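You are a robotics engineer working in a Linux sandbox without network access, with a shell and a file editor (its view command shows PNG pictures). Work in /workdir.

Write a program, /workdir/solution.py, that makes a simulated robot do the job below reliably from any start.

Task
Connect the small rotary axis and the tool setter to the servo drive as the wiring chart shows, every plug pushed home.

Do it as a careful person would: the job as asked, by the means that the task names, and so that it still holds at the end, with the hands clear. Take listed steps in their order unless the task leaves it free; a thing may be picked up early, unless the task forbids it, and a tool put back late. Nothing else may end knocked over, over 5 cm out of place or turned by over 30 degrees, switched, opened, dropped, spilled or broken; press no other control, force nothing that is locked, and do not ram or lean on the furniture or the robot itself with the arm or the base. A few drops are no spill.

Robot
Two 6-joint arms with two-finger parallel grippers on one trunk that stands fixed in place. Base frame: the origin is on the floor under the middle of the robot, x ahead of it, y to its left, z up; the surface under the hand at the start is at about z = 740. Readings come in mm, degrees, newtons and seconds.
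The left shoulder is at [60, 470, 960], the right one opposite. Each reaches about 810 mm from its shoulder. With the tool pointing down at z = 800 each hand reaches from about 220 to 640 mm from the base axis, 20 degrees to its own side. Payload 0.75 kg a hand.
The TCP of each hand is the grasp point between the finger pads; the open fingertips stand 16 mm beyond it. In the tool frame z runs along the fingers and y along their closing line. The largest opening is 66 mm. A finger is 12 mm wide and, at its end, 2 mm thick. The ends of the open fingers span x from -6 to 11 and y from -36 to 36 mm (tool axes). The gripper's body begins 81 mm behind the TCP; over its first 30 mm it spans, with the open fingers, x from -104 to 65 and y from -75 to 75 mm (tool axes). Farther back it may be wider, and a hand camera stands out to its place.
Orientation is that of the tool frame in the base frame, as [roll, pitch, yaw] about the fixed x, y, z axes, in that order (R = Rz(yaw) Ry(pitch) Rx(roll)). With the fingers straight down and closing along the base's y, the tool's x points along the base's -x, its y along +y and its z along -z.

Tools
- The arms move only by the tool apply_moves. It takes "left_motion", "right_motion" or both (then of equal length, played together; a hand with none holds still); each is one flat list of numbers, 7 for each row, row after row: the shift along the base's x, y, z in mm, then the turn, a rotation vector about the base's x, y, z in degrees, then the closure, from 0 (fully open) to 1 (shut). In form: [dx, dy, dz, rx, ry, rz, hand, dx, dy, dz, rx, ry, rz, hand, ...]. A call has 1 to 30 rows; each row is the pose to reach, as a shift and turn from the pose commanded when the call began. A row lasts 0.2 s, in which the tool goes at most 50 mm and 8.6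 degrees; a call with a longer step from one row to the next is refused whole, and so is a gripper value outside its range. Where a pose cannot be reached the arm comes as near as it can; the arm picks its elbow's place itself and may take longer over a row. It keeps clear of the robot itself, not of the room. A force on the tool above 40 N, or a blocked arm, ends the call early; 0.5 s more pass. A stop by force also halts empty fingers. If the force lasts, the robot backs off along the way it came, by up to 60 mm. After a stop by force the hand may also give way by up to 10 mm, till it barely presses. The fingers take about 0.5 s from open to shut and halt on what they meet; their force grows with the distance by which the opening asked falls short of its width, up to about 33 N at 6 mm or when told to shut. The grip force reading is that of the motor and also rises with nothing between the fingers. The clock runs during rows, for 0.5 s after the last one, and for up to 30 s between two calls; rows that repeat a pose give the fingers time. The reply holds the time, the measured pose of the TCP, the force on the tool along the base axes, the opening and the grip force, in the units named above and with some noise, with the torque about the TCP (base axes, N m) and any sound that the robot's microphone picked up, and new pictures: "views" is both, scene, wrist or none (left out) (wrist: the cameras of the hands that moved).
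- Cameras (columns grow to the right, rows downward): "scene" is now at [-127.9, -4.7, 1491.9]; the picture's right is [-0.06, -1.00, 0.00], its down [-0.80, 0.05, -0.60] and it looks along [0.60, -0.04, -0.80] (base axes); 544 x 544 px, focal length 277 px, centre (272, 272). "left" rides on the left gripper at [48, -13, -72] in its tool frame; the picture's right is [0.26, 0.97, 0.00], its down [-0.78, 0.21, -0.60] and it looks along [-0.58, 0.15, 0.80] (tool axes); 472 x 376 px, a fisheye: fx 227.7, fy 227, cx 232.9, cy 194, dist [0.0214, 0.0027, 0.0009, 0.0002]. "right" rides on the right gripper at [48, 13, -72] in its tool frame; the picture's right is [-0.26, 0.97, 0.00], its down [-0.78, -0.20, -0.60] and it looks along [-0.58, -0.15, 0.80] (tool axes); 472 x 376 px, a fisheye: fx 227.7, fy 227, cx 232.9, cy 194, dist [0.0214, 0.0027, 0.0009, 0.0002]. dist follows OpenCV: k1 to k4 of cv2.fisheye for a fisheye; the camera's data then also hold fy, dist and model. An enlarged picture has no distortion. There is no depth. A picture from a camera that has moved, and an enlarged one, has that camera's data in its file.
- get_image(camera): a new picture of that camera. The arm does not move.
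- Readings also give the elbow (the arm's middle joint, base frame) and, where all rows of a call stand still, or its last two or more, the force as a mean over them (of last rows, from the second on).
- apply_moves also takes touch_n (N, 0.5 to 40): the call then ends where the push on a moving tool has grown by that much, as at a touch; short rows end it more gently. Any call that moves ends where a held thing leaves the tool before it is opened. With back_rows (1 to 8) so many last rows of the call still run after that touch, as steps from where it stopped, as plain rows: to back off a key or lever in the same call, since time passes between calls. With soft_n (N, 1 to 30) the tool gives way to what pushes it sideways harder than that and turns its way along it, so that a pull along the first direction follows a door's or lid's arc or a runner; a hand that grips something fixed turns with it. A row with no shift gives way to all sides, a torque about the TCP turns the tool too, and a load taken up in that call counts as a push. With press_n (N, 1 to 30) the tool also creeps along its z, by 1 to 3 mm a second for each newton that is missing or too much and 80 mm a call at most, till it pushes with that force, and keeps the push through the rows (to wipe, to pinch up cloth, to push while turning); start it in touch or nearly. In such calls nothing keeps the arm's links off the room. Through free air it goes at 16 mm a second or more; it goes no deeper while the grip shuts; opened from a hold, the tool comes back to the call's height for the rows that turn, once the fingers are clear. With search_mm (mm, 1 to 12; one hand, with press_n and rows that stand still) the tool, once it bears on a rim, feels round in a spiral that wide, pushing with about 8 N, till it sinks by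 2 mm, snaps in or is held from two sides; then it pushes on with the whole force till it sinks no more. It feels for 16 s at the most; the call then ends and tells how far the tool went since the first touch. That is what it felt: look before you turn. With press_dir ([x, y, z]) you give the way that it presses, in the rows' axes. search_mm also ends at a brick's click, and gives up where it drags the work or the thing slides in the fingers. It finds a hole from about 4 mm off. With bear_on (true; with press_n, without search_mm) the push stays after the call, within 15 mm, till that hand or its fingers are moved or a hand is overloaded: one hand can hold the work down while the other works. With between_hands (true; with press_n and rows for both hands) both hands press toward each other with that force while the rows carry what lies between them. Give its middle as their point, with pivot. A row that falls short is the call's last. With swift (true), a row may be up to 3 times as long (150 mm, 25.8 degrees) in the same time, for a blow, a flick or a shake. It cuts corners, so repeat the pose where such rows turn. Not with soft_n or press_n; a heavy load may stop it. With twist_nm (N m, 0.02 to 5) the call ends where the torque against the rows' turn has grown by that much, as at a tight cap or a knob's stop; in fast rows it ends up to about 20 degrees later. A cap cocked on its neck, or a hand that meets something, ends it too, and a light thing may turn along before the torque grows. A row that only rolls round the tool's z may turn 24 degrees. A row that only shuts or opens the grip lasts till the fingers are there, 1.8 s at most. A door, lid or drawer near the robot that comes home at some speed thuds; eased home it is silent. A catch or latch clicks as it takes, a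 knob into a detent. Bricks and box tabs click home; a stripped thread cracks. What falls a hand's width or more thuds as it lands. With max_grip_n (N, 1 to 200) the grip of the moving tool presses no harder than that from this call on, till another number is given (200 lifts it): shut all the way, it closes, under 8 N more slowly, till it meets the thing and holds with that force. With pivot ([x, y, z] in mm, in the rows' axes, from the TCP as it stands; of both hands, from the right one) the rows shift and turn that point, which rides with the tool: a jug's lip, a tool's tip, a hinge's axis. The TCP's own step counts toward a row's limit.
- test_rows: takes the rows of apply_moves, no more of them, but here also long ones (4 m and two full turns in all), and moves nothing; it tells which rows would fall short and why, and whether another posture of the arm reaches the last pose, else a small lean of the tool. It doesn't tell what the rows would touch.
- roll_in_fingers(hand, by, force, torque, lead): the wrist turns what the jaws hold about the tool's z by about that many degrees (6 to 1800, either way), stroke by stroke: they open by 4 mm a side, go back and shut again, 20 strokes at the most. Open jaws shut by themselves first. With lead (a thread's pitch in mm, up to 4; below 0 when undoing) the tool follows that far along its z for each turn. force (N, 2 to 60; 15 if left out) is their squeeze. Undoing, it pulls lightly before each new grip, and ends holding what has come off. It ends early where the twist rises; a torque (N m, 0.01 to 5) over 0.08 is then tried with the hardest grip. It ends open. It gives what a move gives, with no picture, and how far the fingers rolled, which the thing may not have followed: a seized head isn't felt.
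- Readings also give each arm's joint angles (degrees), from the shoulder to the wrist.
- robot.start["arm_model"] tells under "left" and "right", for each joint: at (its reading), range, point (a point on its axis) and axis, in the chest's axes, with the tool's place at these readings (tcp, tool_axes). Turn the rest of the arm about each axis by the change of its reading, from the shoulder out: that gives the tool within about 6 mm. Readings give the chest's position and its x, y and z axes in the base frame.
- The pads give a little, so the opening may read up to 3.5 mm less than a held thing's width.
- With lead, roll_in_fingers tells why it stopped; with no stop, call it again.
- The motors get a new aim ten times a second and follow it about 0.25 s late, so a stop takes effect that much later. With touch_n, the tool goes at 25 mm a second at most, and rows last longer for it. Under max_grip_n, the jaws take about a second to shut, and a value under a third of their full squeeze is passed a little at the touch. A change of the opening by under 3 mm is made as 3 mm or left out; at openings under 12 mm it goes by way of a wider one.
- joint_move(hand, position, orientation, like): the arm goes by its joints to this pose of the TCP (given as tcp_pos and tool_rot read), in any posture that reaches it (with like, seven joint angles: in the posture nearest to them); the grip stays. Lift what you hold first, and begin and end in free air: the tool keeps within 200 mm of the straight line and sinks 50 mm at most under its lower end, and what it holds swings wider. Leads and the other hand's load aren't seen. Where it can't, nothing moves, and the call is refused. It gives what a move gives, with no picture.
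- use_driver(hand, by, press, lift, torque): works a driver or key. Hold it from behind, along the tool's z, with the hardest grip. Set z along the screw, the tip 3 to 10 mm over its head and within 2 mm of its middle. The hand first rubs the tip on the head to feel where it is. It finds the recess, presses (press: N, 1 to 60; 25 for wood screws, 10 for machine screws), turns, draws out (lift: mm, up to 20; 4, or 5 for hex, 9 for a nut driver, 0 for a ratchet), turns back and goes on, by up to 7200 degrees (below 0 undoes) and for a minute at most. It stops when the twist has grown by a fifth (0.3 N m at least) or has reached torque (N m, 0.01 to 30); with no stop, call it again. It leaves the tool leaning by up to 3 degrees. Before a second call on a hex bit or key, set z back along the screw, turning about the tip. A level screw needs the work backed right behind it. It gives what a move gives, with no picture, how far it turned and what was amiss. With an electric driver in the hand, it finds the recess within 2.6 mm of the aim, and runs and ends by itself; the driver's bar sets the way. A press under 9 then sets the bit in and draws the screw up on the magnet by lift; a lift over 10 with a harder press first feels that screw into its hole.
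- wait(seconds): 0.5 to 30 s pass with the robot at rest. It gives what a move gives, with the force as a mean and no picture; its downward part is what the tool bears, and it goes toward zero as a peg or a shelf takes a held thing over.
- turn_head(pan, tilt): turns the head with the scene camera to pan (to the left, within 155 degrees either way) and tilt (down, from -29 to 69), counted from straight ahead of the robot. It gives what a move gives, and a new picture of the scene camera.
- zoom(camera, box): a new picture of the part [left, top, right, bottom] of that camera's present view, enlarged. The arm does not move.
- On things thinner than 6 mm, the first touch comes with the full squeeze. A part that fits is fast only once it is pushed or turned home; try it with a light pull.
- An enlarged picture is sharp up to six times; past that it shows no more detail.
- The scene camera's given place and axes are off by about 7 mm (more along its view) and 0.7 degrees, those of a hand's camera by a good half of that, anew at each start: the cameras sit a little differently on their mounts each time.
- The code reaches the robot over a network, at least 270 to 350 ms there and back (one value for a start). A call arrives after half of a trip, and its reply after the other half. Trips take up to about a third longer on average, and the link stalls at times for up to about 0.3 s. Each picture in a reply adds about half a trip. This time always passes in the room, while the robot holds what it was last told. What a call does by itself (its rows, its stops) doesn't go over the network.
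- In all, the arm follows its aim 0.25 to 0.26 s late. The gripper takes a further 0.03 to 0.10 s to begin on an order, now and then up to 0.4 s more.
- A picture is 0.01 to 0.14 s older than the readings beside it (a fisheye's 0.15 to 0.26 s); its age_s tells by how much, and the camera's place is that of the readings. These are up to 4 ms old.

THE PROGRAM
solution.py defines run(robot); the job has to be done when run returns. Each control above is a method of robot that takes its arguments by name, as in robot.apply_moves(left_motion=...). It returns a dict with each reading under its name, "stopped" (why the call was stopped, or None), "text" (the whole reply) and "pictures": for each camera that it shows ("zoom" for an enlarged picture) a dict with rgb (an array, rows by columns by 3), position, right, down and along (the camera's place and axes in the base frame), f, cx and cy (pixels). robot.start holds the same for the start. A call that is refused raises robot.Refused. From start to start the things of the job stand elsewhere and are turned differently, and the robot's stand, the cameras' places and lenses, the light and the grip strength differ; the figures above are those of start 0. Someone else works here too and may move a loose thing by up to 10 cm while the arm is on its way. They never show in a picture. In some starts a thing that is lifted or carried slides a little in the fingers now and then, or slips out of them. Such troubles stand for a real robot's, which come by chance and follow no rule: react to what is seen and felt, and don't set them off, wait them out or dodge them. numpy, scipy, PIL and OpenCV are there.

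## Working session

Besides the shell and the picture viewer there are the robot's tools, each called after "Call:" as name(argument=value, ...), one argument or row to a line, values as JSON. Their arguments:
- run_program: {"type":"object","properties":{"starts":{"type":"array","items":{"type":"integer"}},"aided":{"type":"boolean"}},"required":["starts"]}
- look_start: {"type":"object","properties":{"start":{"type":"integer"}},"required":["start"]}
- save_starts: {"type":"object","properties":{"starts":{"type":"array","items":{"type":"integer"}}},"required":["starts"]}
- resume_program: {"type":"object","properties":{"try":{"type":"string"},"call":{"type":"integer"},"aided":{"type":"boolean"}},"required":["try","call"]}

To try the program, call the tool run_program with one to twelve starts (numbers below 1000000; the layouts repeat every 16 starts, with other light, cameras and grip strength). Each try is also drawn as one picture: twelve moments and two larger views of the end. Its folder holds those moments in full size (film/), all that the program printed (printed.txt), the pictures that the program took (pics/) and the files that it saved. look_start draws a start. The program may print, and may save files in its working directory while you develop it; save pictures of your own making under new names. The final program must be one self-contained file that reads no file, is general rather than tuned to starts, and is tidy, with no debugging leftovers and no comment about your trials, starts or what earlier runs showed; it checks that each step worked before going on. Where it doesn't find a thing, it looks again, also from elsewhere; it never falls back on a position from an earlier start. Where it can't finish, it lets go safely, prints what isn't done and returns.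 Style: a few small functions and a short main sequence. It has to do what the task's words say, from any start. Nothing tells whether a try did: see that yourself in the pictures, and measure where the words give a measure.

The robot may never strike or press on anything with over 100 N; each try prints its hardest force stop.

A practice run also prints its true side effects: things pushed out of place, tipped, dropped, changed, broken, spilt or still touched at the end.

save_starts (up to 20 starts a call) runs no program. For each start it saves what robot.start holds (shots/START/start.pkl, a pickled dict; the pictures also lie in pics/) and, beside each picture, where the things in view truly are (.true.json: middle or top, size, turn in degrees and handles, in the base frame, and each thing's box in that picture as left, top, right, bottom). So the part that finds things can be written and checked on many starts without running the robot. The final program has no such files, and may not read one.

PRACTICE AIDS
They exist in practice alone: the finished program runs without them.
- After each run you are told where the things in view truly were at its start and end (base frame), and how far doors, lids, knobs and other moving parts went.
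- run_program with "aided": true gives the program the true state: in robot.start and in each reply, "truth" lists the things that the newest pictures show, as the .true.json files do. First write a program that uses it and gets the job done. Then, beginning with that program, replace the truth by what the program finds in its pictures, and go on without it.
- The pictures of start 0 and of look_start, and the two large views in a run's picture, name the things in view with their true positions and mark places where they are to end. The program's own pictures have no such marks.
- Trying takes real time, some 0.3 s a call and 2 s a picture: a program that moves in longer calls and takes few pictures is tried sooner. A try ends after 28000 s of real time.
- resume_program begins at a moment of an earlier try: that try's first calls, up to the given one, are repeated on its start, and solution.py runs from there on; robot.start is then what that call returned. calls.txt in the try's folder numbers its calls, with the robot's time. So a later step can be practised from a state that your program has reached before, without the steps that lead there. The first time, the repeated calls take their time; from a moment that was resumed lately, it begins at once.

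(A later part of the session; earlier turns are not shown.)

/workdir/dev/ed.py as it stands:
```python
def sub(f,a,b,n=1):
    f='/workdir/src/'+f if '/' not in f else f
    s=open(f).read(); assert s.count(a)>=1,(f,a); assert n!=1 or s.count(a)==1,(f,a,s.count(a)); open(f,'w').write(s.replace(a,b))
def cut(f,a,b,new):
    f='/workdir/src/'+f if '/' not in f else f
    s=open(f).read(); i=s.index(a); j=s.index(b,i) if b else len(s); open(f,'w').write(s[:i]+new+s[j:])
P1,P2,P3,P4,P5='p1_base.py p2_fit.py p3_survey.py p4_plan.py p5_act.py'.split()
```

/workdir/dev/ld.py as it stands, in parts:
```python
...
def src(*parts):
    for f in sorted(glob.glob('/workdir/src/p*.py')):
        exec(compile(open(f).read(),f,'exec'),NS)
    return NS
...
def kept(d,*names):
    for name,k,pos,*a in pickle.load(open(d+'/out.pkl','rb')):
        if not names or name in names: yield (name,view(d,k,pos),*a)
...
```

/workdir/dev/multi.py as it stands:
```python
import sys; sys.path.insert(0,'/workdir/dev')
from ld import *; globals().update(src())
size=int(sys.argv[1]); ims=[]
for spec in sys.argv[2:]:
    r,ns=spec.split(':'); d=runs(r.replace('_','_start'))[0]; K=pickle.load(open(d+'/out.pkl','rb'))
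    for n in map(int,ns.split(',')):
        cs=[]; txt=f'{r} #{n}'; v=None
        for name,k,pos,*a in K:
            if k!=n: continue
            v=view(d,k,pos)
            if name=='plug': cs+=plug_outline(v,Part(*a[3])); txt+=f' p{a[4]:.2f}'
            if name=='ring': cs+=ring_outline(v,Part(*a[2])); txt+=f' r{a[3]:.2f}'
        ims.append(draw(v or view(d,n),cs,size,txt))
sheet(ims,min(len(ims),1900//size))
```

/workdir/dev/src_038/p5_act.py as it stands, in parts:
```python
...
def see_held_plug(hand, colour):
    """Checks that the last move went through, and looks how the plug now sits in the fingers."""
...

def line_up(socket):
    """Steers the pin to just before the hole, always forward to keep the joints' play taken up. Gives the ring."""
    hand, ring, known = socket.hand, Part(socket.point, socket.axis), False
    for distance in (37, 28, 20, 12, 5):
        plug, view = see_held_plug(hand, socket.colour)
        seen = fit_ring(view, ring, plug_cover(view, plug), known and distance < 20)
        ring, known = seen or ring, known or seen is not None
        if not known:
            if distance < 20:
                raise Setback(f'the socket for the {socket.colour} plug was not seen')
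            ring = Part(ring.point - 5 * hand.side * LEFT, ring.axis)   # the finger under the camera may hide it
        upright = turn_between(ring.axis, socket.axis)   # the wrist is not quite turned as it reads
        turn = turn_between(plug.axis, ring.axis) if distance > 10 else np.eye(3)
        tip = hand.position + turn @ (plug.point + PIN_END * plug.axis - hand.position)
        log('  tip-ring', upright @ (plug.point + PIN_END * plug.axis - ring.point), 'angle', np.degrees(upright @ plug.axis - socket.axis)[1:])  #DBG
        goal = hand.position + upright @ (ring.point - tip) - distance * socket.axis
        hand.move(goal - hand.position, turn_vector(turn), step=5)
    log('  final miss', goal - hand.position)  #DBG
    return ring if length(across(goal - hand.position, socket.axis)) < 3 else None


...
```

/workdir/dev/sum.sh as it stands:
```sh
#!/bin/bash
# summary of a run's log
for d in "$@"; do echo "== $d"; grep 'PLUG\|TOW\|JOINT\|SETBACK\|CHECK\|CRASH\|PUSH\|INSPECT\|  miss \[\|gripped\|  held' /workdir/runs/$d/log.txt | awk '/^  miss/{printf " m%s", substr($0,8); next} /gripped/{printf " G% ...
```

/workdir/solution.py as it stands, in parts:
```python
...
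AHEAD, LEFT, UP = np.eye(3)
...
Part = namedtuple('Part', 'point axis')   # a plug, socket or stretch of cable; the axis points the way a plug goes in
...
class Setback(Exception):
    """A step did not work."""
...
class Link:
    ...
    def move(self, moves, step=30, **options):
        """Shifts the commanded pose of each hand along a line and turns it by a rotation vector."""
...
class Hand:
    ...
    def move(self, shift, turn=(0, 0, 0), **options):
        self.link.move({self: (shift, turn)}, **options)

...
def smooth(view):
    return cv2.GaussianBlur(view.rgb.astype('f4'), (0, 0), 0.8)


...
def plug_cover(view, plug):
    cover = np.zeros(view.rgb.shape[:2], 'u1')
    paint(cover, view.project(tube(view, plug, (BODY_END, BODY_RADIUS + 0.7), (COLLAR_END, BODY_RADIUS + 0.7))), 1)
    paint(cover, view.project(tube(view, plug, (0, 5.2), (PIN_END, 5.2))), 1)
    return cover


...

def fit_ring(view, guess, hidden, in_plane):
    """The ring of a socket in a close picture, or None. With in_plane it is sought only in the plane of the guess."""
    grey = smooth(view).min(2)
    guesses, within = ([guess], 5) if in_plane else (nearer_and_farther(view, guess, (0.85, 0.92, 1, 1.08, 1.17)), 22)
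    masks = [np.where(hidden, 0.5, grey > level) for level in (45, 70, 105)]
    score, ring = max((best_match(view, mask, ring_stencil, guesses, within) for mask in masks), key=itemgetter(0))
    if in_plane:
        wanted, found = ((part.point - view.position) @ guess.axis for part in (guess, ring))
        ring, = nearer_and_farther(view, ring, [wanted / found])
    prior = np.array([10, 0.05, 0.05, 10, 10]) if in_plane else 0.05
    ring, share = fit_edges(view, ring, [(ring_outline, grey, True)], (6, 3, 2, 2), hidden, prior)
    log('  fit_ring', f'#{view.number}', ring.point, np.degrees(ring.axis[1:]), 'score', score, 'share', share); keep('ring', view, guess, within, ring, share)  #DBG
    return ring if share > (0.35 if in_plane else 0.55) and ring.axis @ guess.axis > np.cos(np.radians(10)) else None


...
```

Call:
run_program(
  starts=[110,112,114,116,118,119,120,121,122,124,127,130],
  aided=true,
)

```text
start 110: the program ran to its end; ended at 635 s after 392 calls; force stops 0; side effects: none; picture: runs/038_start110/film.png
truly, at the start (base frame, mm): orange lead middle [291.0, -5.0, 743.0]; orange plug middle [339.0, 233.0, 748.0], turned -11.0 degrees; orange plug middle [244.0, -243.0, 748.0], turned -11.0 degrees; green lead middle [372.0, -6.0, 743.0]; green plug middle [409.0, 232.0, 748.0], turned -6.0 degrees; green plug middle [329.0, -243.0, 748.0], turned -9.0 degrees; blue lead middle [371.0, -114.0, 744.0]; blue plug middle [369.0, 124.0, 748.0], turned -6.0 degrees; blue plug middle [364.0, -355.0, 748.0], turned 0.0 degrees; yellow lead middle [443.0, 143.0, 744.0]; yellow plug middle [435.0, -14.0, 748.0], turned -7.0 degrees
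truly, at the end (base frame, mm): orange lead middle [368.0, -154.0, 756.0]; orange plug middle [487.0, -70.0, 787.0], turned -91.0 degrees; orange plug middle [487.0, -260.0, 788.0], turned -88.0 degrees; green lead middle [404.0, -138.0, 767.0]; green plug middle [487.0, 37.0, 787.0], turned 93.0 degrees; green plug middle [487.0, -314.0, 787.0], turned 90.0 degrees; blue lead middle [389.0, -125.0, 758.0]; blue plug middle [487.0, -16.0, 788.0], turned -94.0 degrees; blue plug middle [487.0, -206.0, 789.0], turned 85.0 degrees; yellow lead middle [435.0, 169.0, 752.0]; yellow plug middle [487.0, 91.0, 788.0], turned 89.0 degrees; stepped top jaw middle [343.0, 445.0, 760.0], turned 3.0 degrees; master jaw middle [335.0, 530.0, 759.0], turned -6.0 degrees; stepped top jaw middle [428.0, 445.0, 760.0], turned -4.0 degrees; master jaw middle [420.0, 530.0, 759.0], turned 7.0 degrees; stepped top jaw middle [513.0, 445.0, 760.0], turned 9.0 degrees
All seven plugs are home.

start 112: the program ran to its end; ended at 705 s after 439 calls; force stops 0; side effects: none; picture: runs/038_start112/film.png
truly, at the start (base frame, mm): orange lead middle [417.0, -2.0, 744.0]; orange plug middle [360.0, 233.0, 748.0], turned 15.0 degrees; orange plug middle [477.0, -235.0, 748.0], turned 8.0 degrees; green lead middle [337.0, -83.0, 743.0]; green plug middle [323.0, 159.0, 748.0], turned 3.0 degrees; green plug middle [352.0, -325.0, 748.0], turned 3.0 degrees; blue lead middle [453.0, -103.0, 743.0]; blue plug middle [460.0, 137.0, 748.0], turned 3.0 degrees; blue plug middle [447.0, -343.0, 748.0], turned 2.0 degrees; yellow lead middle [455.0, 131.0, 744.0]; yellow plug middle [471.0, -29.0, 751.0], turned 66.0 degrees
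truly, at the end (base frame, mm): orange lead middle [369.0, -150.0, 758.0]; orange plug middle [487.0, -70.0, 788.0], turned -92.0 degrees; orange plug middle [487.0, -260.0, 789.0], turned -71.0 degrees; green lead middle [402.0, -141.0, 769.0]; green plug middle [487.0, 38.0, 789.0], turned -95.0 degrees; green plug middle [487.0, -314.0, 788.0], turned 94.0 degrees; blue lead middle [384.0, -102.0, 755.0]; blue plug middle [487.0, -16.0, 788.0], turned -92.0 degrees; blue plug middle [487.0, -206.0, 787.0], turned 92.0 degrees; yellow lead middle [438.0, 173.0, 752.0]; yellow plug middle [487.0, 91.0, 788.0], turned 92.0 degrees; stepped top jaw middle [343.0, 445.0, 760.0], turned 3.0 degrees; master jaw middle [335.0, 530.0, 759.0], turned -6.0 degrees; stepped top jaw middle [428.0, 445.0, 760.0], turned -4.0 degrees; master jaw middle [420.0, 530.0, 759.0], turned 7.0 degrees; rest pad middle [377.0, -727.0, 761.0], turned -90.0 degrees
All seven plugs are home.

start 114: the program ran to its end; ended at 649 s after 405 calls; force stops 0; side effects: none; picture: runs/038_start114/film.png
truly, at the start (base frame, mm): orange lead middle [326.0, 118.0, 743.0]; orange plug middle [276.0, 355.0, 748.0], turned 12.0 degrees; orange plug middle [377.0, -119.0, 748.0], turned 12.0 degrees; green lead middle [261.0, -33.0, 743.0]; green plug middle [272.0, 210.0, 748.0], turned -3.0 degrees; green plug middle [250.0, -275.0, 748.0], turned -3.0 degrees; blue lead middle [418.0, -48.0, 743.0]; blue plug middle [416.0, 194.0, 748.0], turned 1.0 degrees; blue plug middle [421.0, -291.0, 748.0], turned 1.0 degrees; yellow lead middle [395.0, 246.0, 744.0]; yellow plug middle [400.0, 91.0, 748.0], turned -1.0 degrees; wiring chart middle [672.0, 58.0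, 873.0], turned -90.0 degrees
truly, at the end (base frame, mm): orange lead middle [319.0, -58.0, 756.0]; orange plug middle [437.0, 30.0, 788.0], turned -91.0 degrees; orange plug middle [437.0, -160.0, 788.0], turned 91.0 degrees; green lead middle [350.0, -41.0, 765.0]; green plug middle [437.0, 137.0, 789.0], turned -97.0 degrees; green plug middle [436.0, -214.0, 788.0], turned 101.0 degrees; blue lead middle [387.0, -39.0, 758.0]; blue plug middle [437.0, 83.0, 789.0], turned -92.0 degrees; blue plug middle [437.0, -106.0, 788.0], turned 91.0 degrees; yellow lead middle [387.0, 274.0, 752.0]; yellow plug middle [437.0, 191.0, 788.0], turned 92.0 degrees; stepped top jaw middle [293.0, 545.0, 760.0], turned 3.0 degrees; rest pad middle [327.0, -627.0, 761.0], turned -90.0 degrees; stepped top jaw middle [378.0, 545.0, 760.0], turned -4.0 degrees; locating pin middle [373.0, -627.0, 769.0], turned -90.0 degrees; master jaw middle [285.0, 630.0, 759.0], turned -6.0 degrees
All seven plugs are home.

start 116: the program ran to its end; ended at 560 s after 337 calls; force stops 0; side effects: none; picture: runs/038_start116/film.png
truly, at the start (base frame, mm): orange lead middle [332.0, 29.0, 745.0]; orange plug middle [339.0, 270.0, 749.0], turned -6.0 degrees; orange plug middle [334.0, -210.0, 748.0], turned 0.0 degrees; green lead middle [340.0, 131.0, 743.0]; green plug middle [299.0, 369.0, 748.0], turned 11.0 degrees; green plug middle [378.0, -106.0, 748.0], turned 4.0 degrees; blue lead middle [532.0, 2.0, 743.0]; blue plug middle [536.0, 246.0, 748.0], turned -4.0 degrees; blue plug middle [538.0, -241.0, 748.0], turned 0.0 degrees; yellow lead middle [520.0, 238.0, 744.0]; yellow plug middle [508.0, 66.0, 748.0], turned 8.0 degrees
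truly, at the end (base frame, mm): orange lead middle [436.0, 9.0, 760.0]; orange plug middle [537.0, 79.0, 789.0], turned -99.0 degrees; orange plug middle [537.0, -110.0, 789.0], turned 86.0 degrees; green lead middle [450.0, 13.0, 765.0]; green plug middle [537.0, 188.0, 788.0], turned -96.0 degrees; green plug middle [537.0, -163.0, 788.0], turned 89.0 degrees; blue lead middle [421.0, 38.0, 756.0]; blue plug middle [537.0, 133.0, 788.0], turned 90.0 degrees; blue plug middle [537.0, -56.0, 788.0], turned 89.0 degrees; yellow lead middle [478.0, 302.0, 755.0]; yellow plug middle [537.0, 241.0, 789.0], turned 89.0 degrees; stepped top jaw middle [393.0, 595.0, 760.0], turned 3.0 degrees; rest pad middle [427.0, -577.0, 761.0], turned -90.0 degrees; heel post middle [427.0, -619.0, 771.0], turned -90.0 degrees; locating pin middle [473.0, -577.0, 769.0], turned -90.0 degrees; stepped top jaw middle [478.0, 595.0, 760.0], turned -4.0 degrees
All seven plugs are home.

start 118: the program ran to its end; ended at 610 s after 400 calls; force stops 0; side effects: none; picture: runs/038_start118/film.png
truly, at the start (base frame, mm): orange lead middle [261.0, 52.0, 743.0]; orange plug middle [271.0, 294.0, 748.0], turned -2.0 degrees; orange plug middle [250.0, -190.0, 748.0], turned -2.0 degrees; green lead middle [406.0, 123.0, 744.0]; green plug middle [374.0, 355.0, 748.0], turned 11.0 degrees; green plug middle [467.0, -96.0, 748.0], turned 22.0 degrees; blue lead middle [418.0, -38.0, 744.0]; blue plug middle [385.0, 188.0, 748.0], turned -18.0 degrees; blue plug middle [472.0, -269.0, 748.0], turned 11.0 degrees; yellow lead middle [454.0, 250.0, 744.0]; yellow plug middle [490.0, 102.0, 748.0], turned 23.0 degrees
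truly, at the end (base frame, mm): orange lead middle [367.0, -78.0, 758.0]; orange plug middle [487.0, 30.0, 789.0], turned -95.0 degrees; orange plug middle [487.0, -160.0, 788.0], turned 94.0 degrees; green lead middle [406.0, -39.0, 758.0]; green plug middle [486.0, 137.0, 788.0], turned -86.0 degrees; green plug middle [487.0, -214.0, 788.0], turned 90.0 degrees; blue lead middle [404.0, 16.0, 759.0]; blue plug middle [487.0, 83.0, 788.0], turned 87.0 degrees; blue plug middle [487.0, -106.0, 788.0], turned 91.0 degrees; yellow lead middle [439.0, 280.0, 757.0]; yellow plug middle [487.0, 191.0, 789.0], turned -77.0 degrees; stepped top jaw middle [343.0, 545.0, 760.0], turned 3.0 degrees; rest pad middle [377.0, -627.0, 761.0], turned -90.0 degrees; locating pin middle [423.0, -627.0, 769.0], turned -90.0 degrees; stepped top jaw middle [428.0, 545.0, 760.0], turned -4.0 degrees; heel post middle [377.0, -669.0, 771.0], turned -90.0 degrees
All seven plugs are home.

start 119: the program ran to its end; ended at 599 s after 357 calls; force stops 0; side effects: none; picture: runs/038_start119/film.png
truly, at the start (base frame, mm): orange lead middle [250.0, -103.0, 743.0]; orange plug middle [240.0, 139.0, 748.0], turned 2.0 degrees; orange plug middle [260.0, -345.0, 748.0], turned 2.0 degrees; green lead middle [451.0, -101.0, 743.0]; green plug middle [471.0, 141.0, 748.0], turned -5.0 degrees; green plug middle [430.0, -343.0, 748.0], turned -5.0 degrees; blue lead middle [352.0, -70.0, 743.0]; blue plug middle [316.0, 170.0, 748.0], turned 8.0 degrees; blue plug middle [388.0, -310.0, 748.0], turned 8.0 degrees; yellow lead middle [449.0, 120.0, 744.0]; yellow plug middle [433.0, -47.0, 748.0], turned -1.0 degrees; wiring chart middle [727.0, -32.0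, 873.0], turned -93.0 degrees
truly, at the end (base frame, mm): orange lead middle [364.0, -174.0, 762.0]; orange plug middle [487.0, -70.0, 787.0], turned -92.0 degrees; orange plug middle [487.0, -260.0, 788.0], turned 87.0 degrees; green lead middle [425.0, -137.0, 759.0]; green plug middle [487.0, 37.0, 788.0], turned -89.0 degrees; green plug middle [487.0, -314.0, 788.0], turned 91.0 degrees; blue lead middle [367.0, -126.0, 761.0]; blue plug middle [487.0, -16.0, 789.0], turned -95.0 degrees; blue plug middle [487.0, -206.0, 789.0], turned 86.0 degrees; yellow lead middle [434.0, 172.0, 754.0]; yellow plug middle [487.0, 91.0, 789.0], turned 81.0 degrees; stepped top jaw middle [343.0, 445.0, 760.0], turned 3.0 degrees; master jaw middle [335.0, 530.0, 759.0], turned -6.0 degrees; stepped top jaw middle [428.0, 445.0, 760.0], turned -4.0 degrees; master jaw middle [420.0, 530.0, 759.0], turned 7.0 degrees; stepped top jaw middle [513.0, 445.0, 760.0], turned 9.0 degrees
All seven plugs are home.

start 120: the program ran to its end; ended at 578 s after 328 calls; force stops 0; side effects: none; picture: runs/038_start120/film.png
truly, at the start (base frame, mm): orange lead middle [277.0, 121.0, 743.0]; orange plug middle [266.0, 363.0, 748.0], turned 3.0 degrees; orange plug middle [287.0, -122.0, 748.0], turned 2.0 degrees; green lead middle [291.0, 12.0, 744.0]; green plug middle [327.0, 250.0, 748.0], turned -9.0 degrees; green plug middle [249.0, -225.0, 748.0], turned -6.0 degrees; blue lead middle [356.0, -28.0, 743.0]; blue plug middle [373.0, 214.0, 748.0], turned -4.0 degrees; blue plug middle [338.0, -270.0, 748.0], turned -4.0 degrees; yellow lead middle [462.0, 220.0, 744.0]; yellow plug middle [464.0, 55.0, 748.0], turned -6.0 degrees
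truly, at the end (base frame, mm): orange lead middle [366.0, -79.0, 760.0]; orange plug middle [487.0, 29.0, 789.0], turned -95.0 degrees; orange plug middle [487.0, -160.0, 788.0], turned 87.0 degrees; green lead middle [401.0, -43.0, 765.0]; green plug middle [487.0, 137.0, 789.0], turned -94.0 degrees; green plug middle [487.0, -214.0, 788.0], turned -95.0 degrees; blue lead middle [367.0, -19.0, 755.0]; blue plug middle [487.0, 83.0, 788.0], turned -88.0 degrees; blue plug middle [487.0, -106.0, 788.0], turned 91.0 degrees; yellow lead middle [435.0, 272.0, 754.0]; yellow plug middle [487.0, 191.0, 788.0], turned 86.0 degrees; stepped top jaw middle [343.0, 545.0, 760.0], turned 3.0 degrees; rest pad middle [377.0, -627.0, 761.0], turned -90.0 degrees; heel post middle [377.0, -669.0, 771.0], turned -90.0 degrees; locating pin middle [423.0, -627.0, 769.0], turned -90.0 degrees; stepped top jaw middle [428.0, 545.0, 760.0], turned -4.0 degrees
a plug was not carried freely: stopped in row 6 (left hand): the held thing left the tool; the commanded pose is now the measured one
the yellow plug has moved too far in the fingers
All seven plugs are home.

start 121: the program ran to its end; ended at 907 s after 542 calls; force stops 0; side effects: none; picture: runs/038_start121/film.png
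truly, at the start (base frame, mm): orange lead middle [261.0, 28.0, 743.0]; orange plug middle [272.0, 270.0, 748.0], turned -3.0 degrees; orange plug middle [250.0, -214.0, 748.0], turned -3.0 degrees; green lead middle [404.0, 100.0, 744.0]; green plug middle [359.0, 333.0, 748.0], turned 18.0 degrees; green plug middle [456.0, -130.0, 748.0], turned 12.0 degrees; blue lead middle [414.0, -4.0, 743.0]; blue plug middle [407.0, 232.0, 748.0], turned 8.0 degrees; blue plug middle [399.0, -242.0, 748.0], turned 0.0 degrees; yellow lead middle [467.0, 194.0, 744.0]; yellow plug middle [448.0, 23.0, 748.0], turned -6.0 degrees; wiring chart middle [730.0, 70.0, 873.0], turned -92.0 degrees
truly, at the end (base frame, mm): orange lead middle [365.0, -81.0, 759.0]; orange plug middle [487.0, 29.0, 788.0], turned -89.0 degrees; orange plug middle [486.0, -160.0, 788.0], turned -110.0 degrees; green lead middle [409.0, -40.0, 757.0]; green plug middle [487.0, 137.0, 788.0], turned -95.0 degrees; green plug middle [487.0, -214.0, 788.0], turned 92.0 degrees; blue lead middle [384.0, -39.0, 761.0]; blue plug middle [487.0, 84.0, 788.0], turned -93.0 degrees; blue plug middle [487.0, -106.0, 788.0], turned 89.0 degrees; yellow lead middle [436.0, 238.0, 752.0]; yellow plug middle [487.0, 191.0, 787.0], turned 93.0 degrees; stepped top jaw middle [343.0, 545.0, 760.0], turned 3.0 degrees; master jaw middle [335.0, 630.0, 759.0], turned -6.0 degrees; stepped top jaw middle [428.0, 545.0, 760.0], turned -4.0 degrees; rest pad middle [377.0, -627.0, 761.0], turned -90.0 degrees; master jaw middle [420.0, 630.0, 759.0], turned 7.0 degrees
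another lead lies over the blue plug
the orange plug did not go home
All seven plugs are home.

start 122: the program ran to its end; ended at 601 s after 350 calls; force stops 0; side effects: none; picture: runs/038_start122/film.png
truly, at the start (base frame, mm): orange lead middle [322.0, 172.0, 743.0]; orange plug middle [389.0, 405.0, 748.0], turned -16.0 degrees; orange plug middle [257.0, -61.0, 748.0], turned -15.0 degrees; green lead middle [326.0, 77.0, 744.0]; green plug middle [323.0, 318.0, 748.0], turned 8.0 degrees; green plug middle [321.0, -165.0, 748.0], turned 0.0 degrees; blue lead middle [418.0, 35.0, 743.0]; blue plug middle [456.0, 275.0, 748.0], turned -9.0 degrees; blue plug middle [381.0, -204.0, 748.0], turned -9.0 degrees; yellow lead middle [463.0, 261.0, 747.0]; yellow plug middle [480.0, 96.0, 748.0], turned 7.0 degrees
truly, at the end (base frame, mm): orange lead middle [366.0, -29.0, 759.0]; orange plug middle [486.0, 79.0, 789.0], turned -97.0 degrees; orange plug middle [487.0, -110.0, 788.0], turned 87.0 degrees; green lead middle [404.0, 10.0, 758.0]; green plug middle [487.0, 187.0, 787.0], turned -77.0 degrees; green plug middle [487.0, -164.0, 788.0], turned 87.0 degrees; blue lead middle [408.0, 15.0, 762.0]; blue plug middle [487.0, 133.0, 788.0], turned -89.0 degrees; blue plug middle [487.0, -57.0, 788.0], turned 89.0 degrees; yellow lead middle [433.0, 319.0, 754.0]; yellow plug middle [487.0, 241.0, 789.0], turned 86.0 degrees; rest pad middle [377.0, -577.0, 761.0], turned -90.0 degrees; stepped top jaw middle [343.0, 595.0, 760.0], turned 3.0 degrees; heel post middle [377.0, -619.0, 771.0], turned -90.0 degrees; locating pin middle [423.0, -577.0, 769.0], turned -90.0 degrees; stepped top jaw middle [428.0, 595.0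, 760.0], turned -4.0 degrees
All seven plugs are home.

start 124: the program ran to its end; ended at 586 s after 334 calls; force stops 0; side effects: none; picture: runs/038_start124/film.png
truly, at the start (base frame, mm): orange lead middle [242.0, 50.0, 743.0]; orange plug middle [239.0, 293.0, 748.0], turned 1.0 degrees; orange plug middle [245.0, -192.0, 748.0], turned 1.0 degrees; green lead middle [354.0, 156.0, 743.0]; green plug middle [369.0, 396.0, 748.0], turned -4.0 degrees; green plug middle [333.0, -84.0, 748.0], turned -4.0 degrees; blue lead middle [360.0, 70.0, 744.0]; blue plug middle [318.0, 307.0, 748.0], turned 11.0 degrees; blue plug middle [397.0, -168.0, 748.0], turned 10.0 degrees; yellow lead middle [470.0, 265.0, 744.0]; yellow plug middle [482.0, 99.0, 748.0], turned -2.0 degrees
truly, at the end (base frame, mm): orange lead middle [367.0, -18.0, 761.0]; orange plug middle [487.0, 80.0, 789.0], turned -94.0 degrees; orange plug middle [487.0, -110.0, 789.0], turned 82.0 degrees; green lead middle [402.0, 9.0, 767.0]; green plug middle [487.0, 188.0, 789.0], turned -97.0 degrees; green plug middle [487.0, -164.0, 789.0], turned 82.0 degrees; blue lead middle [367.0, 25.0, 756.0]; blue plug middle [486.0, 133.0, 788.0], turned -86.0 degrees; blue plug middle [487.0, -56.0, 788.0], turned 91.0 degrees; yellow lead middle [436.0, 321.0, 754.0]; yellow plug middle [487.0, 241.0, 789.0], turned 88.0 degrees; rest pad middle [377.0, -577.0, 761.0], turned -90.0 degrees; heel post middle [377.0, -619.0, 771.0], turned -90.0 degrees; locating pin middle [423.0, -577.0, 769.0], turned -90.0 degrees; stepped top jaw middle [343.0, 595.0, 760.0], turned 3.0 degrees; stepped top jaw middle [428.0, 595.0, 760.0], turned -4.0 degrees
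All seven plugs are home.

start 127: the program ran to its end; ended at 566 s after 317 calls; force stops 0; side effects: none; picture: runs/038_start127/film.png
truly, at the start (base frame, mm): orange lead middle [341.0, 65.0, 743.0]; orange plug middle [346.0, 307.0, 748.0], turned -1.0 degrees; orange plug middle [336.0, -178.0, 748.0], turned -1.0 degrees; green lead middle [493.0, 180.0, 743.0]; green plug middle [476.0, 422.0, 748.0], turned 4.0 degrees; green plug middle [507.0, -61.0, 748.0], turned 6.0 degrees; blue lead middle [501.0, -6.0, 744.0]; blue plug middle [458.0, 227.0, 748.0], turned 5.0 degrees; blue plug middle [541.0, -242.0, 748.0], turned 10.0 degrees; yellow lead middle [533.0, 243.0, 744.0]; yellow plug middle [545.0, 72.0, 748.0], turned 0.0 degrees
truly, at the end (base frame, mm): orange lead middle [417.0, -31.0, 759.0]; orange plug middle [537.0, 79.0, 789.0], turned -96.0 degrees; orange plug middle [537.0, -110.0, 789.0], turned 86.0 degrees; green lead middle [456.0, 13.0, 760.0]; green plug middle [536.0, 186.0, 788.0], turned -90.0 degrees; green plug middle [537.0, -164.0, 788.0], turned 86.0 degrees; blue lead middle [442.0, 59.0, 761.0]; blue plug middle [537.0, 133.0, 788.0], turned 88.0 degrees; blue plug middle [537.0, -56.0, 789.0], turned -94.0 degrees; yellow lead middle [478.0, 308.0, 758.0]; yellow plug middle [537.0, 240.0, 789.0], turned 82.0 degrees; rest pad middle [427.0, -577.0, 761.0], turned -90.0 degrees; heel post middle [427.0, -619.0, 771.0], turned -90.0 degrees; stepped top jaw middle [393.0, 595.0, 760.0], turned 3.0 degrees; locating pin middle [473.0, -577.0, 769.0], turned -90.0 degrees; pin holder middle [450.0, -640.0, 748.0], turned -90.0 degrees
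All seven plugs are home.

start 130: the program ran to its end; ended at 668 s after 415 calls; force stops 0; side effects: none; picture: runs/038_start130/film.png
truly, at the start (base frame, mm): orange lead middle [326.0, 118.0, 743.0]; orange plug middle [276.0, 355.0, 748.0], turned 12.0 degrees; orange plug middle [377.0, -119.0, 748.0], turned 12.0 degrees; green lead middle [261.0, -33.0, 743.0]; green plug middle [272.0, 210.0, 748.0], turned -3.0 degrees; green plug middle [250.0, -275.0, 748.0], turned -3.0 degrees; blue lead middle [418.0, -48.0, 743.0]; blue plug middle [416.0, 194.0, 748.0], turned 1.0 degrees; blue plug middle [421.0, -291.0, 748.0], turned 1.0 degrees; yellow lead middle [395.0, 247.0, 744.0]; yellow plug middle [400.0, 92.0, 748.0], turned -1.0 degrees; wiring chart middle [672.0, 58.0, 873.0], turned -90.0 degrees
truly, at the end (base frame, mm): orange lead middle [320.0, -59.0, 756.0]; orange plug middle [437.0, 30.0, 788.0], turned -94.0 degrees; orange plug middle [437.0, -160.0, 787.0], turned 95.0 degrees; green lead middle [351.0, -40.0, 766.0]; green plug middle [436.0, 138.0, 788.0], turned -91.0 degrees; green plug middle [437.0, -214.0, 787.0], turned 101.0 degrees; blue lead middle [347.0, -15.0, 757.0]; blue plug middle [437.0, 83.0, 788.0], turned -93.0 degrees; blue plug middle [437.0, -106.0, 788.0], turned 94.0 degrees; yellow lead middle [386.0, 274.0, 754.0]; yellow plug middle [436.0, 191.0, 789.0], turned 88.0 degrees; stepped top jaw middle [293.0, 545.0, 760.0], turned 3.0 degrees; stepped top jaw middle [378.0, 545.0, 760.0], turned -4.0 degrees; rest pad middle [327.0, -627.0, 761.0], turned -90.0 degrees; locating pin middle [373.0, -627.0, 769.0], turned -90.0 degrees; master jaw middle [285.0, 630.0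, 759.0], turned -6.0 degrees
All seven plugs are home.
```

```bash
cd /workdir; dev/sum.sh 038_start121 | cut -c1-170; n=$(grep -B3 "^PUSH orange.*False" runs/038_start121/log.txt | grep -o "#[0-9]*" | tr -d '#' | paste -sd,); echo $n; python3 dev/multi.py 380 038_121:$n
```

```text
== 038_start121

TOW yellow [439.4 10.4 748.3] left at [449.2 95.5 742. ] -94.93 tilt 0 roll 18 by [-50 32 0] 0.00
PLUG yellow [446.8 46.3 748.3] left along -13 tilt 25 roll 12 m[ 1.8 0.4 -4.9] G[3.2 0. 8.3] [- h(-10,25,8 r0) h(-11,20,12 r0)
 PUSH yellow left True st6 home=True 11.00
PLUG green [ 450.1 -142. 748.3] right along -9 tilt 19 roll 18 m[-0.9 -0.9 -0.6] G[ 4.6 0. 12.1]
PLUG green [347.8 332.9 748.3] left along -9 tilt 25 roll 0 m[-0.9 -1. 1.2] G[3.9 0. 9.8] [- h(-11,20,11 r0) h(-10,24,9 r0) h(-13,20,12 r0)
 PUSH green right True st0 home=True 10.75 h(-9,24,10 r0)
 PUSH green left True st9 home=True 10.50
PLUG blue [ 392. -253.6 748.3] right along -9 tilt 25 roll 0 m[-0.2 -1. 0.1] G[3.2 0. 8.2] [-
PLUG blue [397.7 234.4 748.3] left along -9 tilt 13 roll 0 m[-1.2 0.8 0.5] G[3.3 0.2 8.5] [-
SETBACK another lead lies over the blue plug
TOW blue [397.7 233.7 748.3] left at [418.5 136.5 742. ] -77.39 tilt 30 roll 12 by [-50 -32 0] 0.00
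TOW blue [401.1 198.8 748.3] left at [380.7 144.6 742. ] 65.55 tilt 0 roll 0 by [-25 -64 0] 0.00
PLUG blue [ 394.4 -252.7 748.3] right along -9 tilt 25 roll 0 m[ 0.2 0. -0.2] G[3.7 0.1 9.3] [-
PLUG blue [376.6 135.3 748.3] left along -9 tilt 25 roll 0 m[ 0. -0.7 0.8] G[3.8 0.4 9.7] [- h(-9,25,9 r0) h(-9,24,9 r0) h(-10,25,10 r0)
 PUSH blue right True st0 home=True 10.75 h(-9,25,10 r0)
 PUSH blue left False st17 home=True 12.00
PLUG orange [ 244.5 -226.2 748.3] right along -9 tilt 25 roll -12 m[-1. -2.1 0.2] G[ 4.4 -0.1 10.9]
PLUG orange [263.8 268.2 748.3] left along -9 tilt 25 roll 0 m[-1.1 1.5 0.7] G[3.7 0. 9.4] [- h(-10,24,10 r0) h(-11,24,9 r0) h(-12,24,11 r0)
 PUSH orange right True st3 home=True 12.50 h(-10,23,10 r0)
 PUSH orange left False st0 h(-10,23,10 r0) h(-10,23,10 r0)
 PUSH orange left False st0
SETBACK the orange plug did not go home
PLUG orange [380. 35. 748.3] left along -9 tilt 25 roll 0 m[-0.2 0.9 0.5] G[3.5 0.5 8.8] [- h(-8,25,12 r0) h(-9,25,11 r0) h(-8,25,11 r0)
 PUSH orange left True st0 home=True 10.75

173,186
```

View /workdir/dev/a.png

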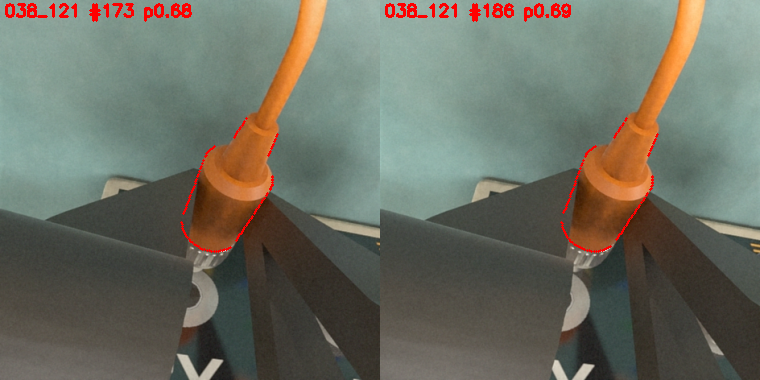

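```bash
cd /workdir; awk '/PUSH orange right/{c=1} c' runs/038_start121/log.txt | grep -E "tip-ring|final miss|  push|PUSH|fit_ring|went since|SETBACK" | sed -E 's/.*p (\[[^]]*\]).*(the left tool)/\1 \2/' | cut -c1-130 | sed -n 2,58p; grep -E "fingertips|^offset" runs/038_start121/log.txt | cut -c1-60
```

```text
  fit_ring #168 [495.2  35.9 799.3] [10.5 -2.7] score 0.27 share 0.06
  tip-ring [-46.3   4.2   2.2] angle [ 0.7 -0.4]
  fit_ring #169 [516.8  21.3 779.7] [-12.6 -18.6] score 0.41 share 0.27
  tip-ring [-37.3   3.8  -0.3] angle [-0.3  0.1]
  fit_ring #170 [502.4  17.2 785.2] [-1.9 -5.9] score 0.55 share 0.56
  tip-ring [-32.   -7.2  -3.3] angle [1.8 6.1]
  fit_ring #171 [502.4  15.4 785.2] [-1.9 -5.9] score 0.36 share 0.19
  tip-ring [-21.3  -0.3   2.1] angle [0.2 0. ]
  fit_ring #172 [502.5  15.  785.4] [-1.9 -5.9] score 0.33 share 0.18
  tip-ring [-11.7   0.3   0.6] angle [ 0.2 -0.3]
  final miss [0.5 0.1 0.1]
[465.8  16.2 791.7] the left tool went since the first touch: [0.4, 1.1, -7.8]
  push 0 17.00 pin [-5.6 -2.  -8.5] e [-0.5 -1.4] lever 32.52
PUSH orange left clicked False steps 0 travel 0.69 most 17.40 pin [-5.6 -2.  -8.5] lever 32.52
  fit_ring #175 [518.2  45.7 792.3] [10.1 -6.8] score 0.34 share 0.06
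  tip-ring [-46.7   5.9   3.8] angle [0.8 0.5]
  fit_ring #176 [516.7  20.8 779.9] [  3.5 -18. ] score 0.43 share 0.26
  tip-ring [-36.9   3.    0. ] angle [-0.2  0.2]
  fit_ring #177 [501.8  16.9 785.6] [-1.6 -5.1] score 0.54 share 0.52
  tip-ring [-27.8   3.7  -0.3] angle [-0.2  0.2]
  fit_ring #178 [500.3  16.5 786.1] [-2.4 -5.4] score 0.62 share 0.62
  tip-ring [-21.6  -9.9  -2.3] angle [2.9 4.9]
  fit_ring #179 [500.3  15.1 787.1] [-2.4 -5.4] score 0.38 share 0.21
  tip-ring [-13.4   1.4  -5.1] angle [ 0.1 -0.2]
  final miss [-0.3  1.1 -6. ]
  fit_ring #181 [528.1  28.7 792.9] [17.6 -0.8] score 0.25 share 0.07
  tip-ring [-45.9   2.7   3.7] angle [0.4 0.7]
  fit_ring #182 [517.4  21.6 779.2] [-15.3 -13.5] score 0.36 share 0.23
  tip-ring [-36.8   5.4  -0.8] angle [-0.5  0.4]
  fit_ring #183 [500.3  16.7 786. ] [-1.3 -4.5] score 0.52 share 0.50
  tip-ring [-27.5   4.2  -0.8] angle [ 0.1 -0.3]
  fit_ring #184 [500.7  16.8 786.2] [-1.6 -5.1] score 0.64 share 0.67
  tip-ring [-22.1 -10.   -2.3] angle [1.9 5.1]
  fit_ring #185 [500.8  15.3 786.6] [-1.6 -5.1] score 0.37 share 0.25
  tip-ring [-13.8  -0.1  -0.1] angle [ 0.1 -0.4]
  final miss [-0.8 -0.2  0.3]
[465.6  18.7 789.8] the left tool went since the first touch: [0.4, 4.9, -10.1]
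  push 0 9.25 pin [ -3.8   1.4 -11.4] e [-0.6 -1.8] lever 32.76
PUSH orange left clicked False steps 0 travel 1.31 most 16.20 pin [ -3.8   1.4 -11.4] lever 32.76
SETBACK the orange plug did not go home
  fit_ring #196 [441.2  33.8 811.2] [-10.2  -6.4] score 0.27 share 0.02
  tip-ring [-47.7   5.7   1. ] angle [ 0.4 -0.5]
  fit_ring #197 [510.6  20.1 782.2] [ -5.7 -14. ] score 0.42 share 0.25
  tip-ring [-37.9   3.5   0.4] angle [-0.1  0.1]
  fit_ring #198 [502.3  17.9 785.2] [-2.4 -5.7] score 0.54 share 0.51
  tip-ring [-27.4   4.5  -0.8] angle [-0.   0.1]
  fit_ring #199 [499.3  17.  786.8] [-0.9 -3.2] score 0.68 share 0.69
  tip-ring [-21.1 -10.6  -1.1] angle [1.  3.3]
  fit_ring #200 [499.3  15.9 787.2] [-0.9 -3.2] score 0.43 share 0.31
  tip-ring [-13.    0.4  -4.6] angle [-0.  -0.4]
  final miss [-0.6  0.6 -3.4]
  fit_ring #202 [477.8  13.4 772.3] [  4.3 -26.5] score 0.25 share 0.06
  tip-ring [-46.1   3.7   1.5] angle [0.5 0.2]
  fit_ring #203 [508.8  19.7 783. ] [  1.1 -13.4] score 0.42 share 0.29
  tip-ring [-37.8   3.2   0.6] angle [0.4 0.2]
  fit_ring #204 [501.3  17.7 785.6] [-1.4 -4.7] score 0.54 share 0.52
  tip-ring [-27.2   4.4  -0.1] angle [-0.2 -0.1]
  fingertips left [-2.5 -6.8  0.4] 1.53
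offset left [ -7.  -22.1   5.6] [[497.3 183.5 786. ]
  fingertips right [1.9 2.2 6.2] 1.85
offset right [-0.  -5.1  0.1] [[ 498.7 -112.   786. ]
```

```bash
cd /workdir; cat > dev/t51.py <<'E'
import sys; sys.path.insert(0,'/workdir/dev')
from ld import *; globals().update(src())
import glob
seqs=[]
for d in sorted(glob.glob('/workdir/runs/03[13678]_*')):
    K=pickle.load(open(d+'/out.pkl','rb')); last=-9
    for k in K:
        if k[0]=='ring':
            if k[1]>last+1: seqs.append((d.split('/')[-1].replace('start',''),k[1],[]))
            seqs[-1][2].append((k[6],*k[5][0],*np.degrees(k[5][1][1:]),k[4])); last=k[1]
E=[]
for d,n,s in seqs:
    s=np.array(s); full=s[s[:,-1]>10]; b=full[full[:,0].argmax()]
    if b[0]>0.8: E+=[(f[0],*(f[1:6]-b[1:6])) for f in full if f[0]<b[0]]
E=np.array(E)
for lo,hi in ((.3,.5),(.5,.55),(.55,.6),(.6,.65),(.65,.7),(.7,.75),(.75,.8),(.8,1)):
    m=(E[:,0]>=lo)&(E[:,0]<hi)
    if m.any(): print(lo,m.sum(),'mean',E[m,1:].mean(0),'std',E[m,1:].std(0),'max',abs(E[m,1:]).max(0))
print(len(seqs))
for i in range(3): print('look',i,np.percentile([s[i][0] for _,_,s in seqs if len(s)>i],[1,5,10,25,50])*100)
print([ (d,n,[int(f[0]*100) for f in s]) for d,n,s in seqs if s[0][0]<0.7 and not d.startswith(('036_85','038_121'))])
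E
python3 dev/t51.py; grep -h "fingertips" runs/03[13678]_*/log.txt | tr -d '[]' | awk '{s=($2=="left")?-1:1; print $4*s}' | sort -n | awk '{a[NR]=$1} END{print a[1],a[int(NR*.1)],a[int(NR/2)],a[int(NR*.9)],a[NR-2],a[NR-1],a[NR]}'
```

```text
0.3 5 mean [-0.7 -0.2 -0.7  0.3 -1.6] std [11.   1.7  5.9  4.2  9.9] max [14.   2.4 11.4  7.2 15.5]
0.5 5 mean [ 2.6  0.9 -1.2 -0.2 -2.1] std [1.4 0.6 0.6 0.9 1.2] max [4.9 1.8 2.1 1.7 4.2]
0.55 5 mean [ 0.4  0.3 -0.8 -0.1 -1. ] std [3.6 0.7 2.  1.  3.3] max [4.6 1.5 3.9 1.4 5.4]
0.6 17 mean [ 0.3  0.3 -0.3 -0.4 -0.6] std [2.4 1.9 1.1 1.  2.1] max [4.2 4.6 3.  2.2 4.3]
0.65 24 mean [ 1.1 -0.1 -0.5 -0.1 -1.5] std [2.2 1.9 0.9 0.8 2.3] max [5.4 4.7 2.3 2.3 7.1]
0.7 96 mean [ 0.2  0.4  0.   0.1 -0.1] std [1.6 1.7 0.7 0.4 1.3] max [5.8 6.8 1.9 2.1 4.3]
0.75 148 mean [ 0.2  0.3 -0.1  0.  -0.1] std [1.1 1.1 0.6 0.3 1.1] max [5.3 7.  1.9 1.1 5.9]
0.8 436 mean [ 0.2  0.3 -0.1  0.  -0.2] std [0.9 1.1 0.4 0.3 0.8] max [3.3 5.9 2.  1.3 2.7]
459
look 0 [ 7.  40.6 62.  79.6 87. ]
look 1 [26.5 49.7 70.4 81.5 87. ]
look 2 [34.6 51.9 62.  72.2 77.8]
[('031_49', 143, [64, 88, 72, 76, 51]), ('031_53', 65, [63, 92, 84, 69, 57]), ('031_53', 105, [55, 100, 93, 78, 61]), ('031_53', 134, [58, 90, 80, 68, 60]), ('031_57', 155, [67, 75, 66, 68, 44]), ('031_60', 52, [65, 73, 71, 71, 53]), ('031_60', 94, [62, 94, 90, 85, 67]), ('031_60', 123, [67, 84, 62, 64, 74]), ('033_64', 27, [41, 62, 80, 43, 45]), ('033_64', 33, [50, 50, 53]), ('033_64', 45, [66, 63, 63, 45, 48]), ('033_64', 111, [65, 70, 60, 53, 66]), ('033_69', 20, [50, 60, 68, 61, 46]), ('033_69', 59, [60, 84, 87, 78, 64]), ('033_69', 88, [54, 62, 58, 59, 50]), ('033_69', 129, [56, 82, 53, 82, 51]), ('033_73', 74, [69, 89, 90, 81, 68]), ('033_77', 135, [32, 44, 51]), ('036_80', 38, [59, 75, 59, 49, 52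]), ('036_80', 45, [65, 87, 63, 76, 54]), ('036_80', 51, [64, 58, 75, 58, 47]), ('036_82', 74, [37, 71, 79, 69, 72]), ('036_82', 103, [68, 79, 68, 72, 64]), ('036_82', 111, [64, 60, 47, 42, 32]), ('036_82', 149, [62, 83, 70, 75, 67]), ('036_82', 167, [51, 74, 50, 48, 42]), ('036_83', 52, [67, 70, 56, 64, 42]), ('036_83', 81, [62, 73, 50, 69, 50]), ('037_101', 20, [46, 77, 73, 60, 66]), ('037_101', 73, [48, 85, 75, 71, 53]), ('037_101', 115, [58, 93, 87, 84, 69]), ('037_101', 154, [40, 80, 77, 69, 53]), ('037_85', 20, [42, 78, 79, 67, 56]), ('037_85', 59, [43, 62, 62, 48, 41]), ('037_85', 106, [38, 70, 70, 59, 48]), ('037_85', 135, [44, 63, 56, 43, 42]), ('037_85', 142, [35, 65, 64, 50, 45]), ('037_89', 25, [68, 71, 62, 74, 49]), ('037_89', 160, [67, 73, 70, 75, 50]), ('038_124', 82, [68, 90, 91, 83, 71]), ('038_124', 120, [68, 90, 75, 71, 57])]
-7.8 -3.9 -0.6 2.2 5.5 5.6 6.8
```

```bash
cd /workdir; python3 - <<'E'
import sys; sys.path.insert(0,'dev')
from ed import *
sub(P2,'''def fit_ring(view, guess, hidden, in_plane):
    """The ring of a socket in a close picture, or None. With in_plane it is sought only in the plane of the guess."""
    grey = smooth(view).min(2)
''','''def fit_ring(view, guess, plug, least, in_plane=False):
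    """The ring beyond a held plug, if at least this share of it shows. With in_plane it stays as deep as the guess."""
    grey, hidden = smooth(view).min(2), plug_cover(view, plug)
''')
sub(P2,"if share > (0.35 if in_plane else 0.55) and","if share > least and")
cut(P5,'def line_up','        upright = turn_between','''def sight_ring(socket):
    """Finds the ring beyond the held plug, edging aside while the finger under the camera hides much of it."""
    hand = socket.hand
    for least in (0.72, 0.72, 0.65, 0.55):
        plug, view = see_held_plug(hand, socket.colour)
        ring = fit_ring(view, Part(socket.point, socket.axis), plug, least)
        if ring:
            return ring
        hand.move(3 * socket.axis - 7 * hand.side * LEFT, step=5)
    raise Setback(f'the socket for the {socket.colour} plug was not seen')


def line_up(socket):
    """Steers the pin to just before the hole, always forward to keep the joints' play taken up. Gives the ring."""
    hand, ring = socket.hand, sight_ring(socket)
    for distance in (37, 28, 20, 12, 5):
        plug, view = see_held_plug(hand, socket.colour)
        seen = fit_ring(view, ring, plug, 0.7) if distance >= 20 else None
        ring = seen or fit_ring(view, ring, plug, 0.3, in_plane=True) or ring
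''')
E
dev/build.sh; sed -n '/^def sight_ring/,/^def push_home/p' src/p5_act.py | grep -v DBG | tail -16; awk 'length>120 && !/#DBG/' solution.py
```

```text
1325 solution.py
def line_up(socket):
    """Steers the pin to just before the hole, always forward to keep the joints' play taken up. Gives the ring."""
    hand, ring = socket.hand, sight_ring(socket)
    for distance in (37, 28, 20, 12, 5):
        plug, view = see_held_plug(hand, socket.colour)
        seen = fit_ring(view, ring, plug, 0.7) if distance >= 20 else None
        ring = seen or fit_ring(view, ring, plug, 0.3, in_plane=True) or ring
        upright = turn_between(ring.axis, socket.axis)   # the wrist is not quite turned as it reads
        turn = turn_between(plug.axis, ring.axis) if distance > 10 else np.eye(3)
        tip = hand.position + turn @ (plug.point + PIN_END * plug.axis - hand.position)
        goal = hand.position + upright @ (ring.point - tip) - distance * socket.axis
        hand.move(goal - hand.position, turn_vector(turn), step=5)
    return ring if length(across(goal - hand.position, socket.axis)) < 3 else None


def push_home(socket, ring):
```

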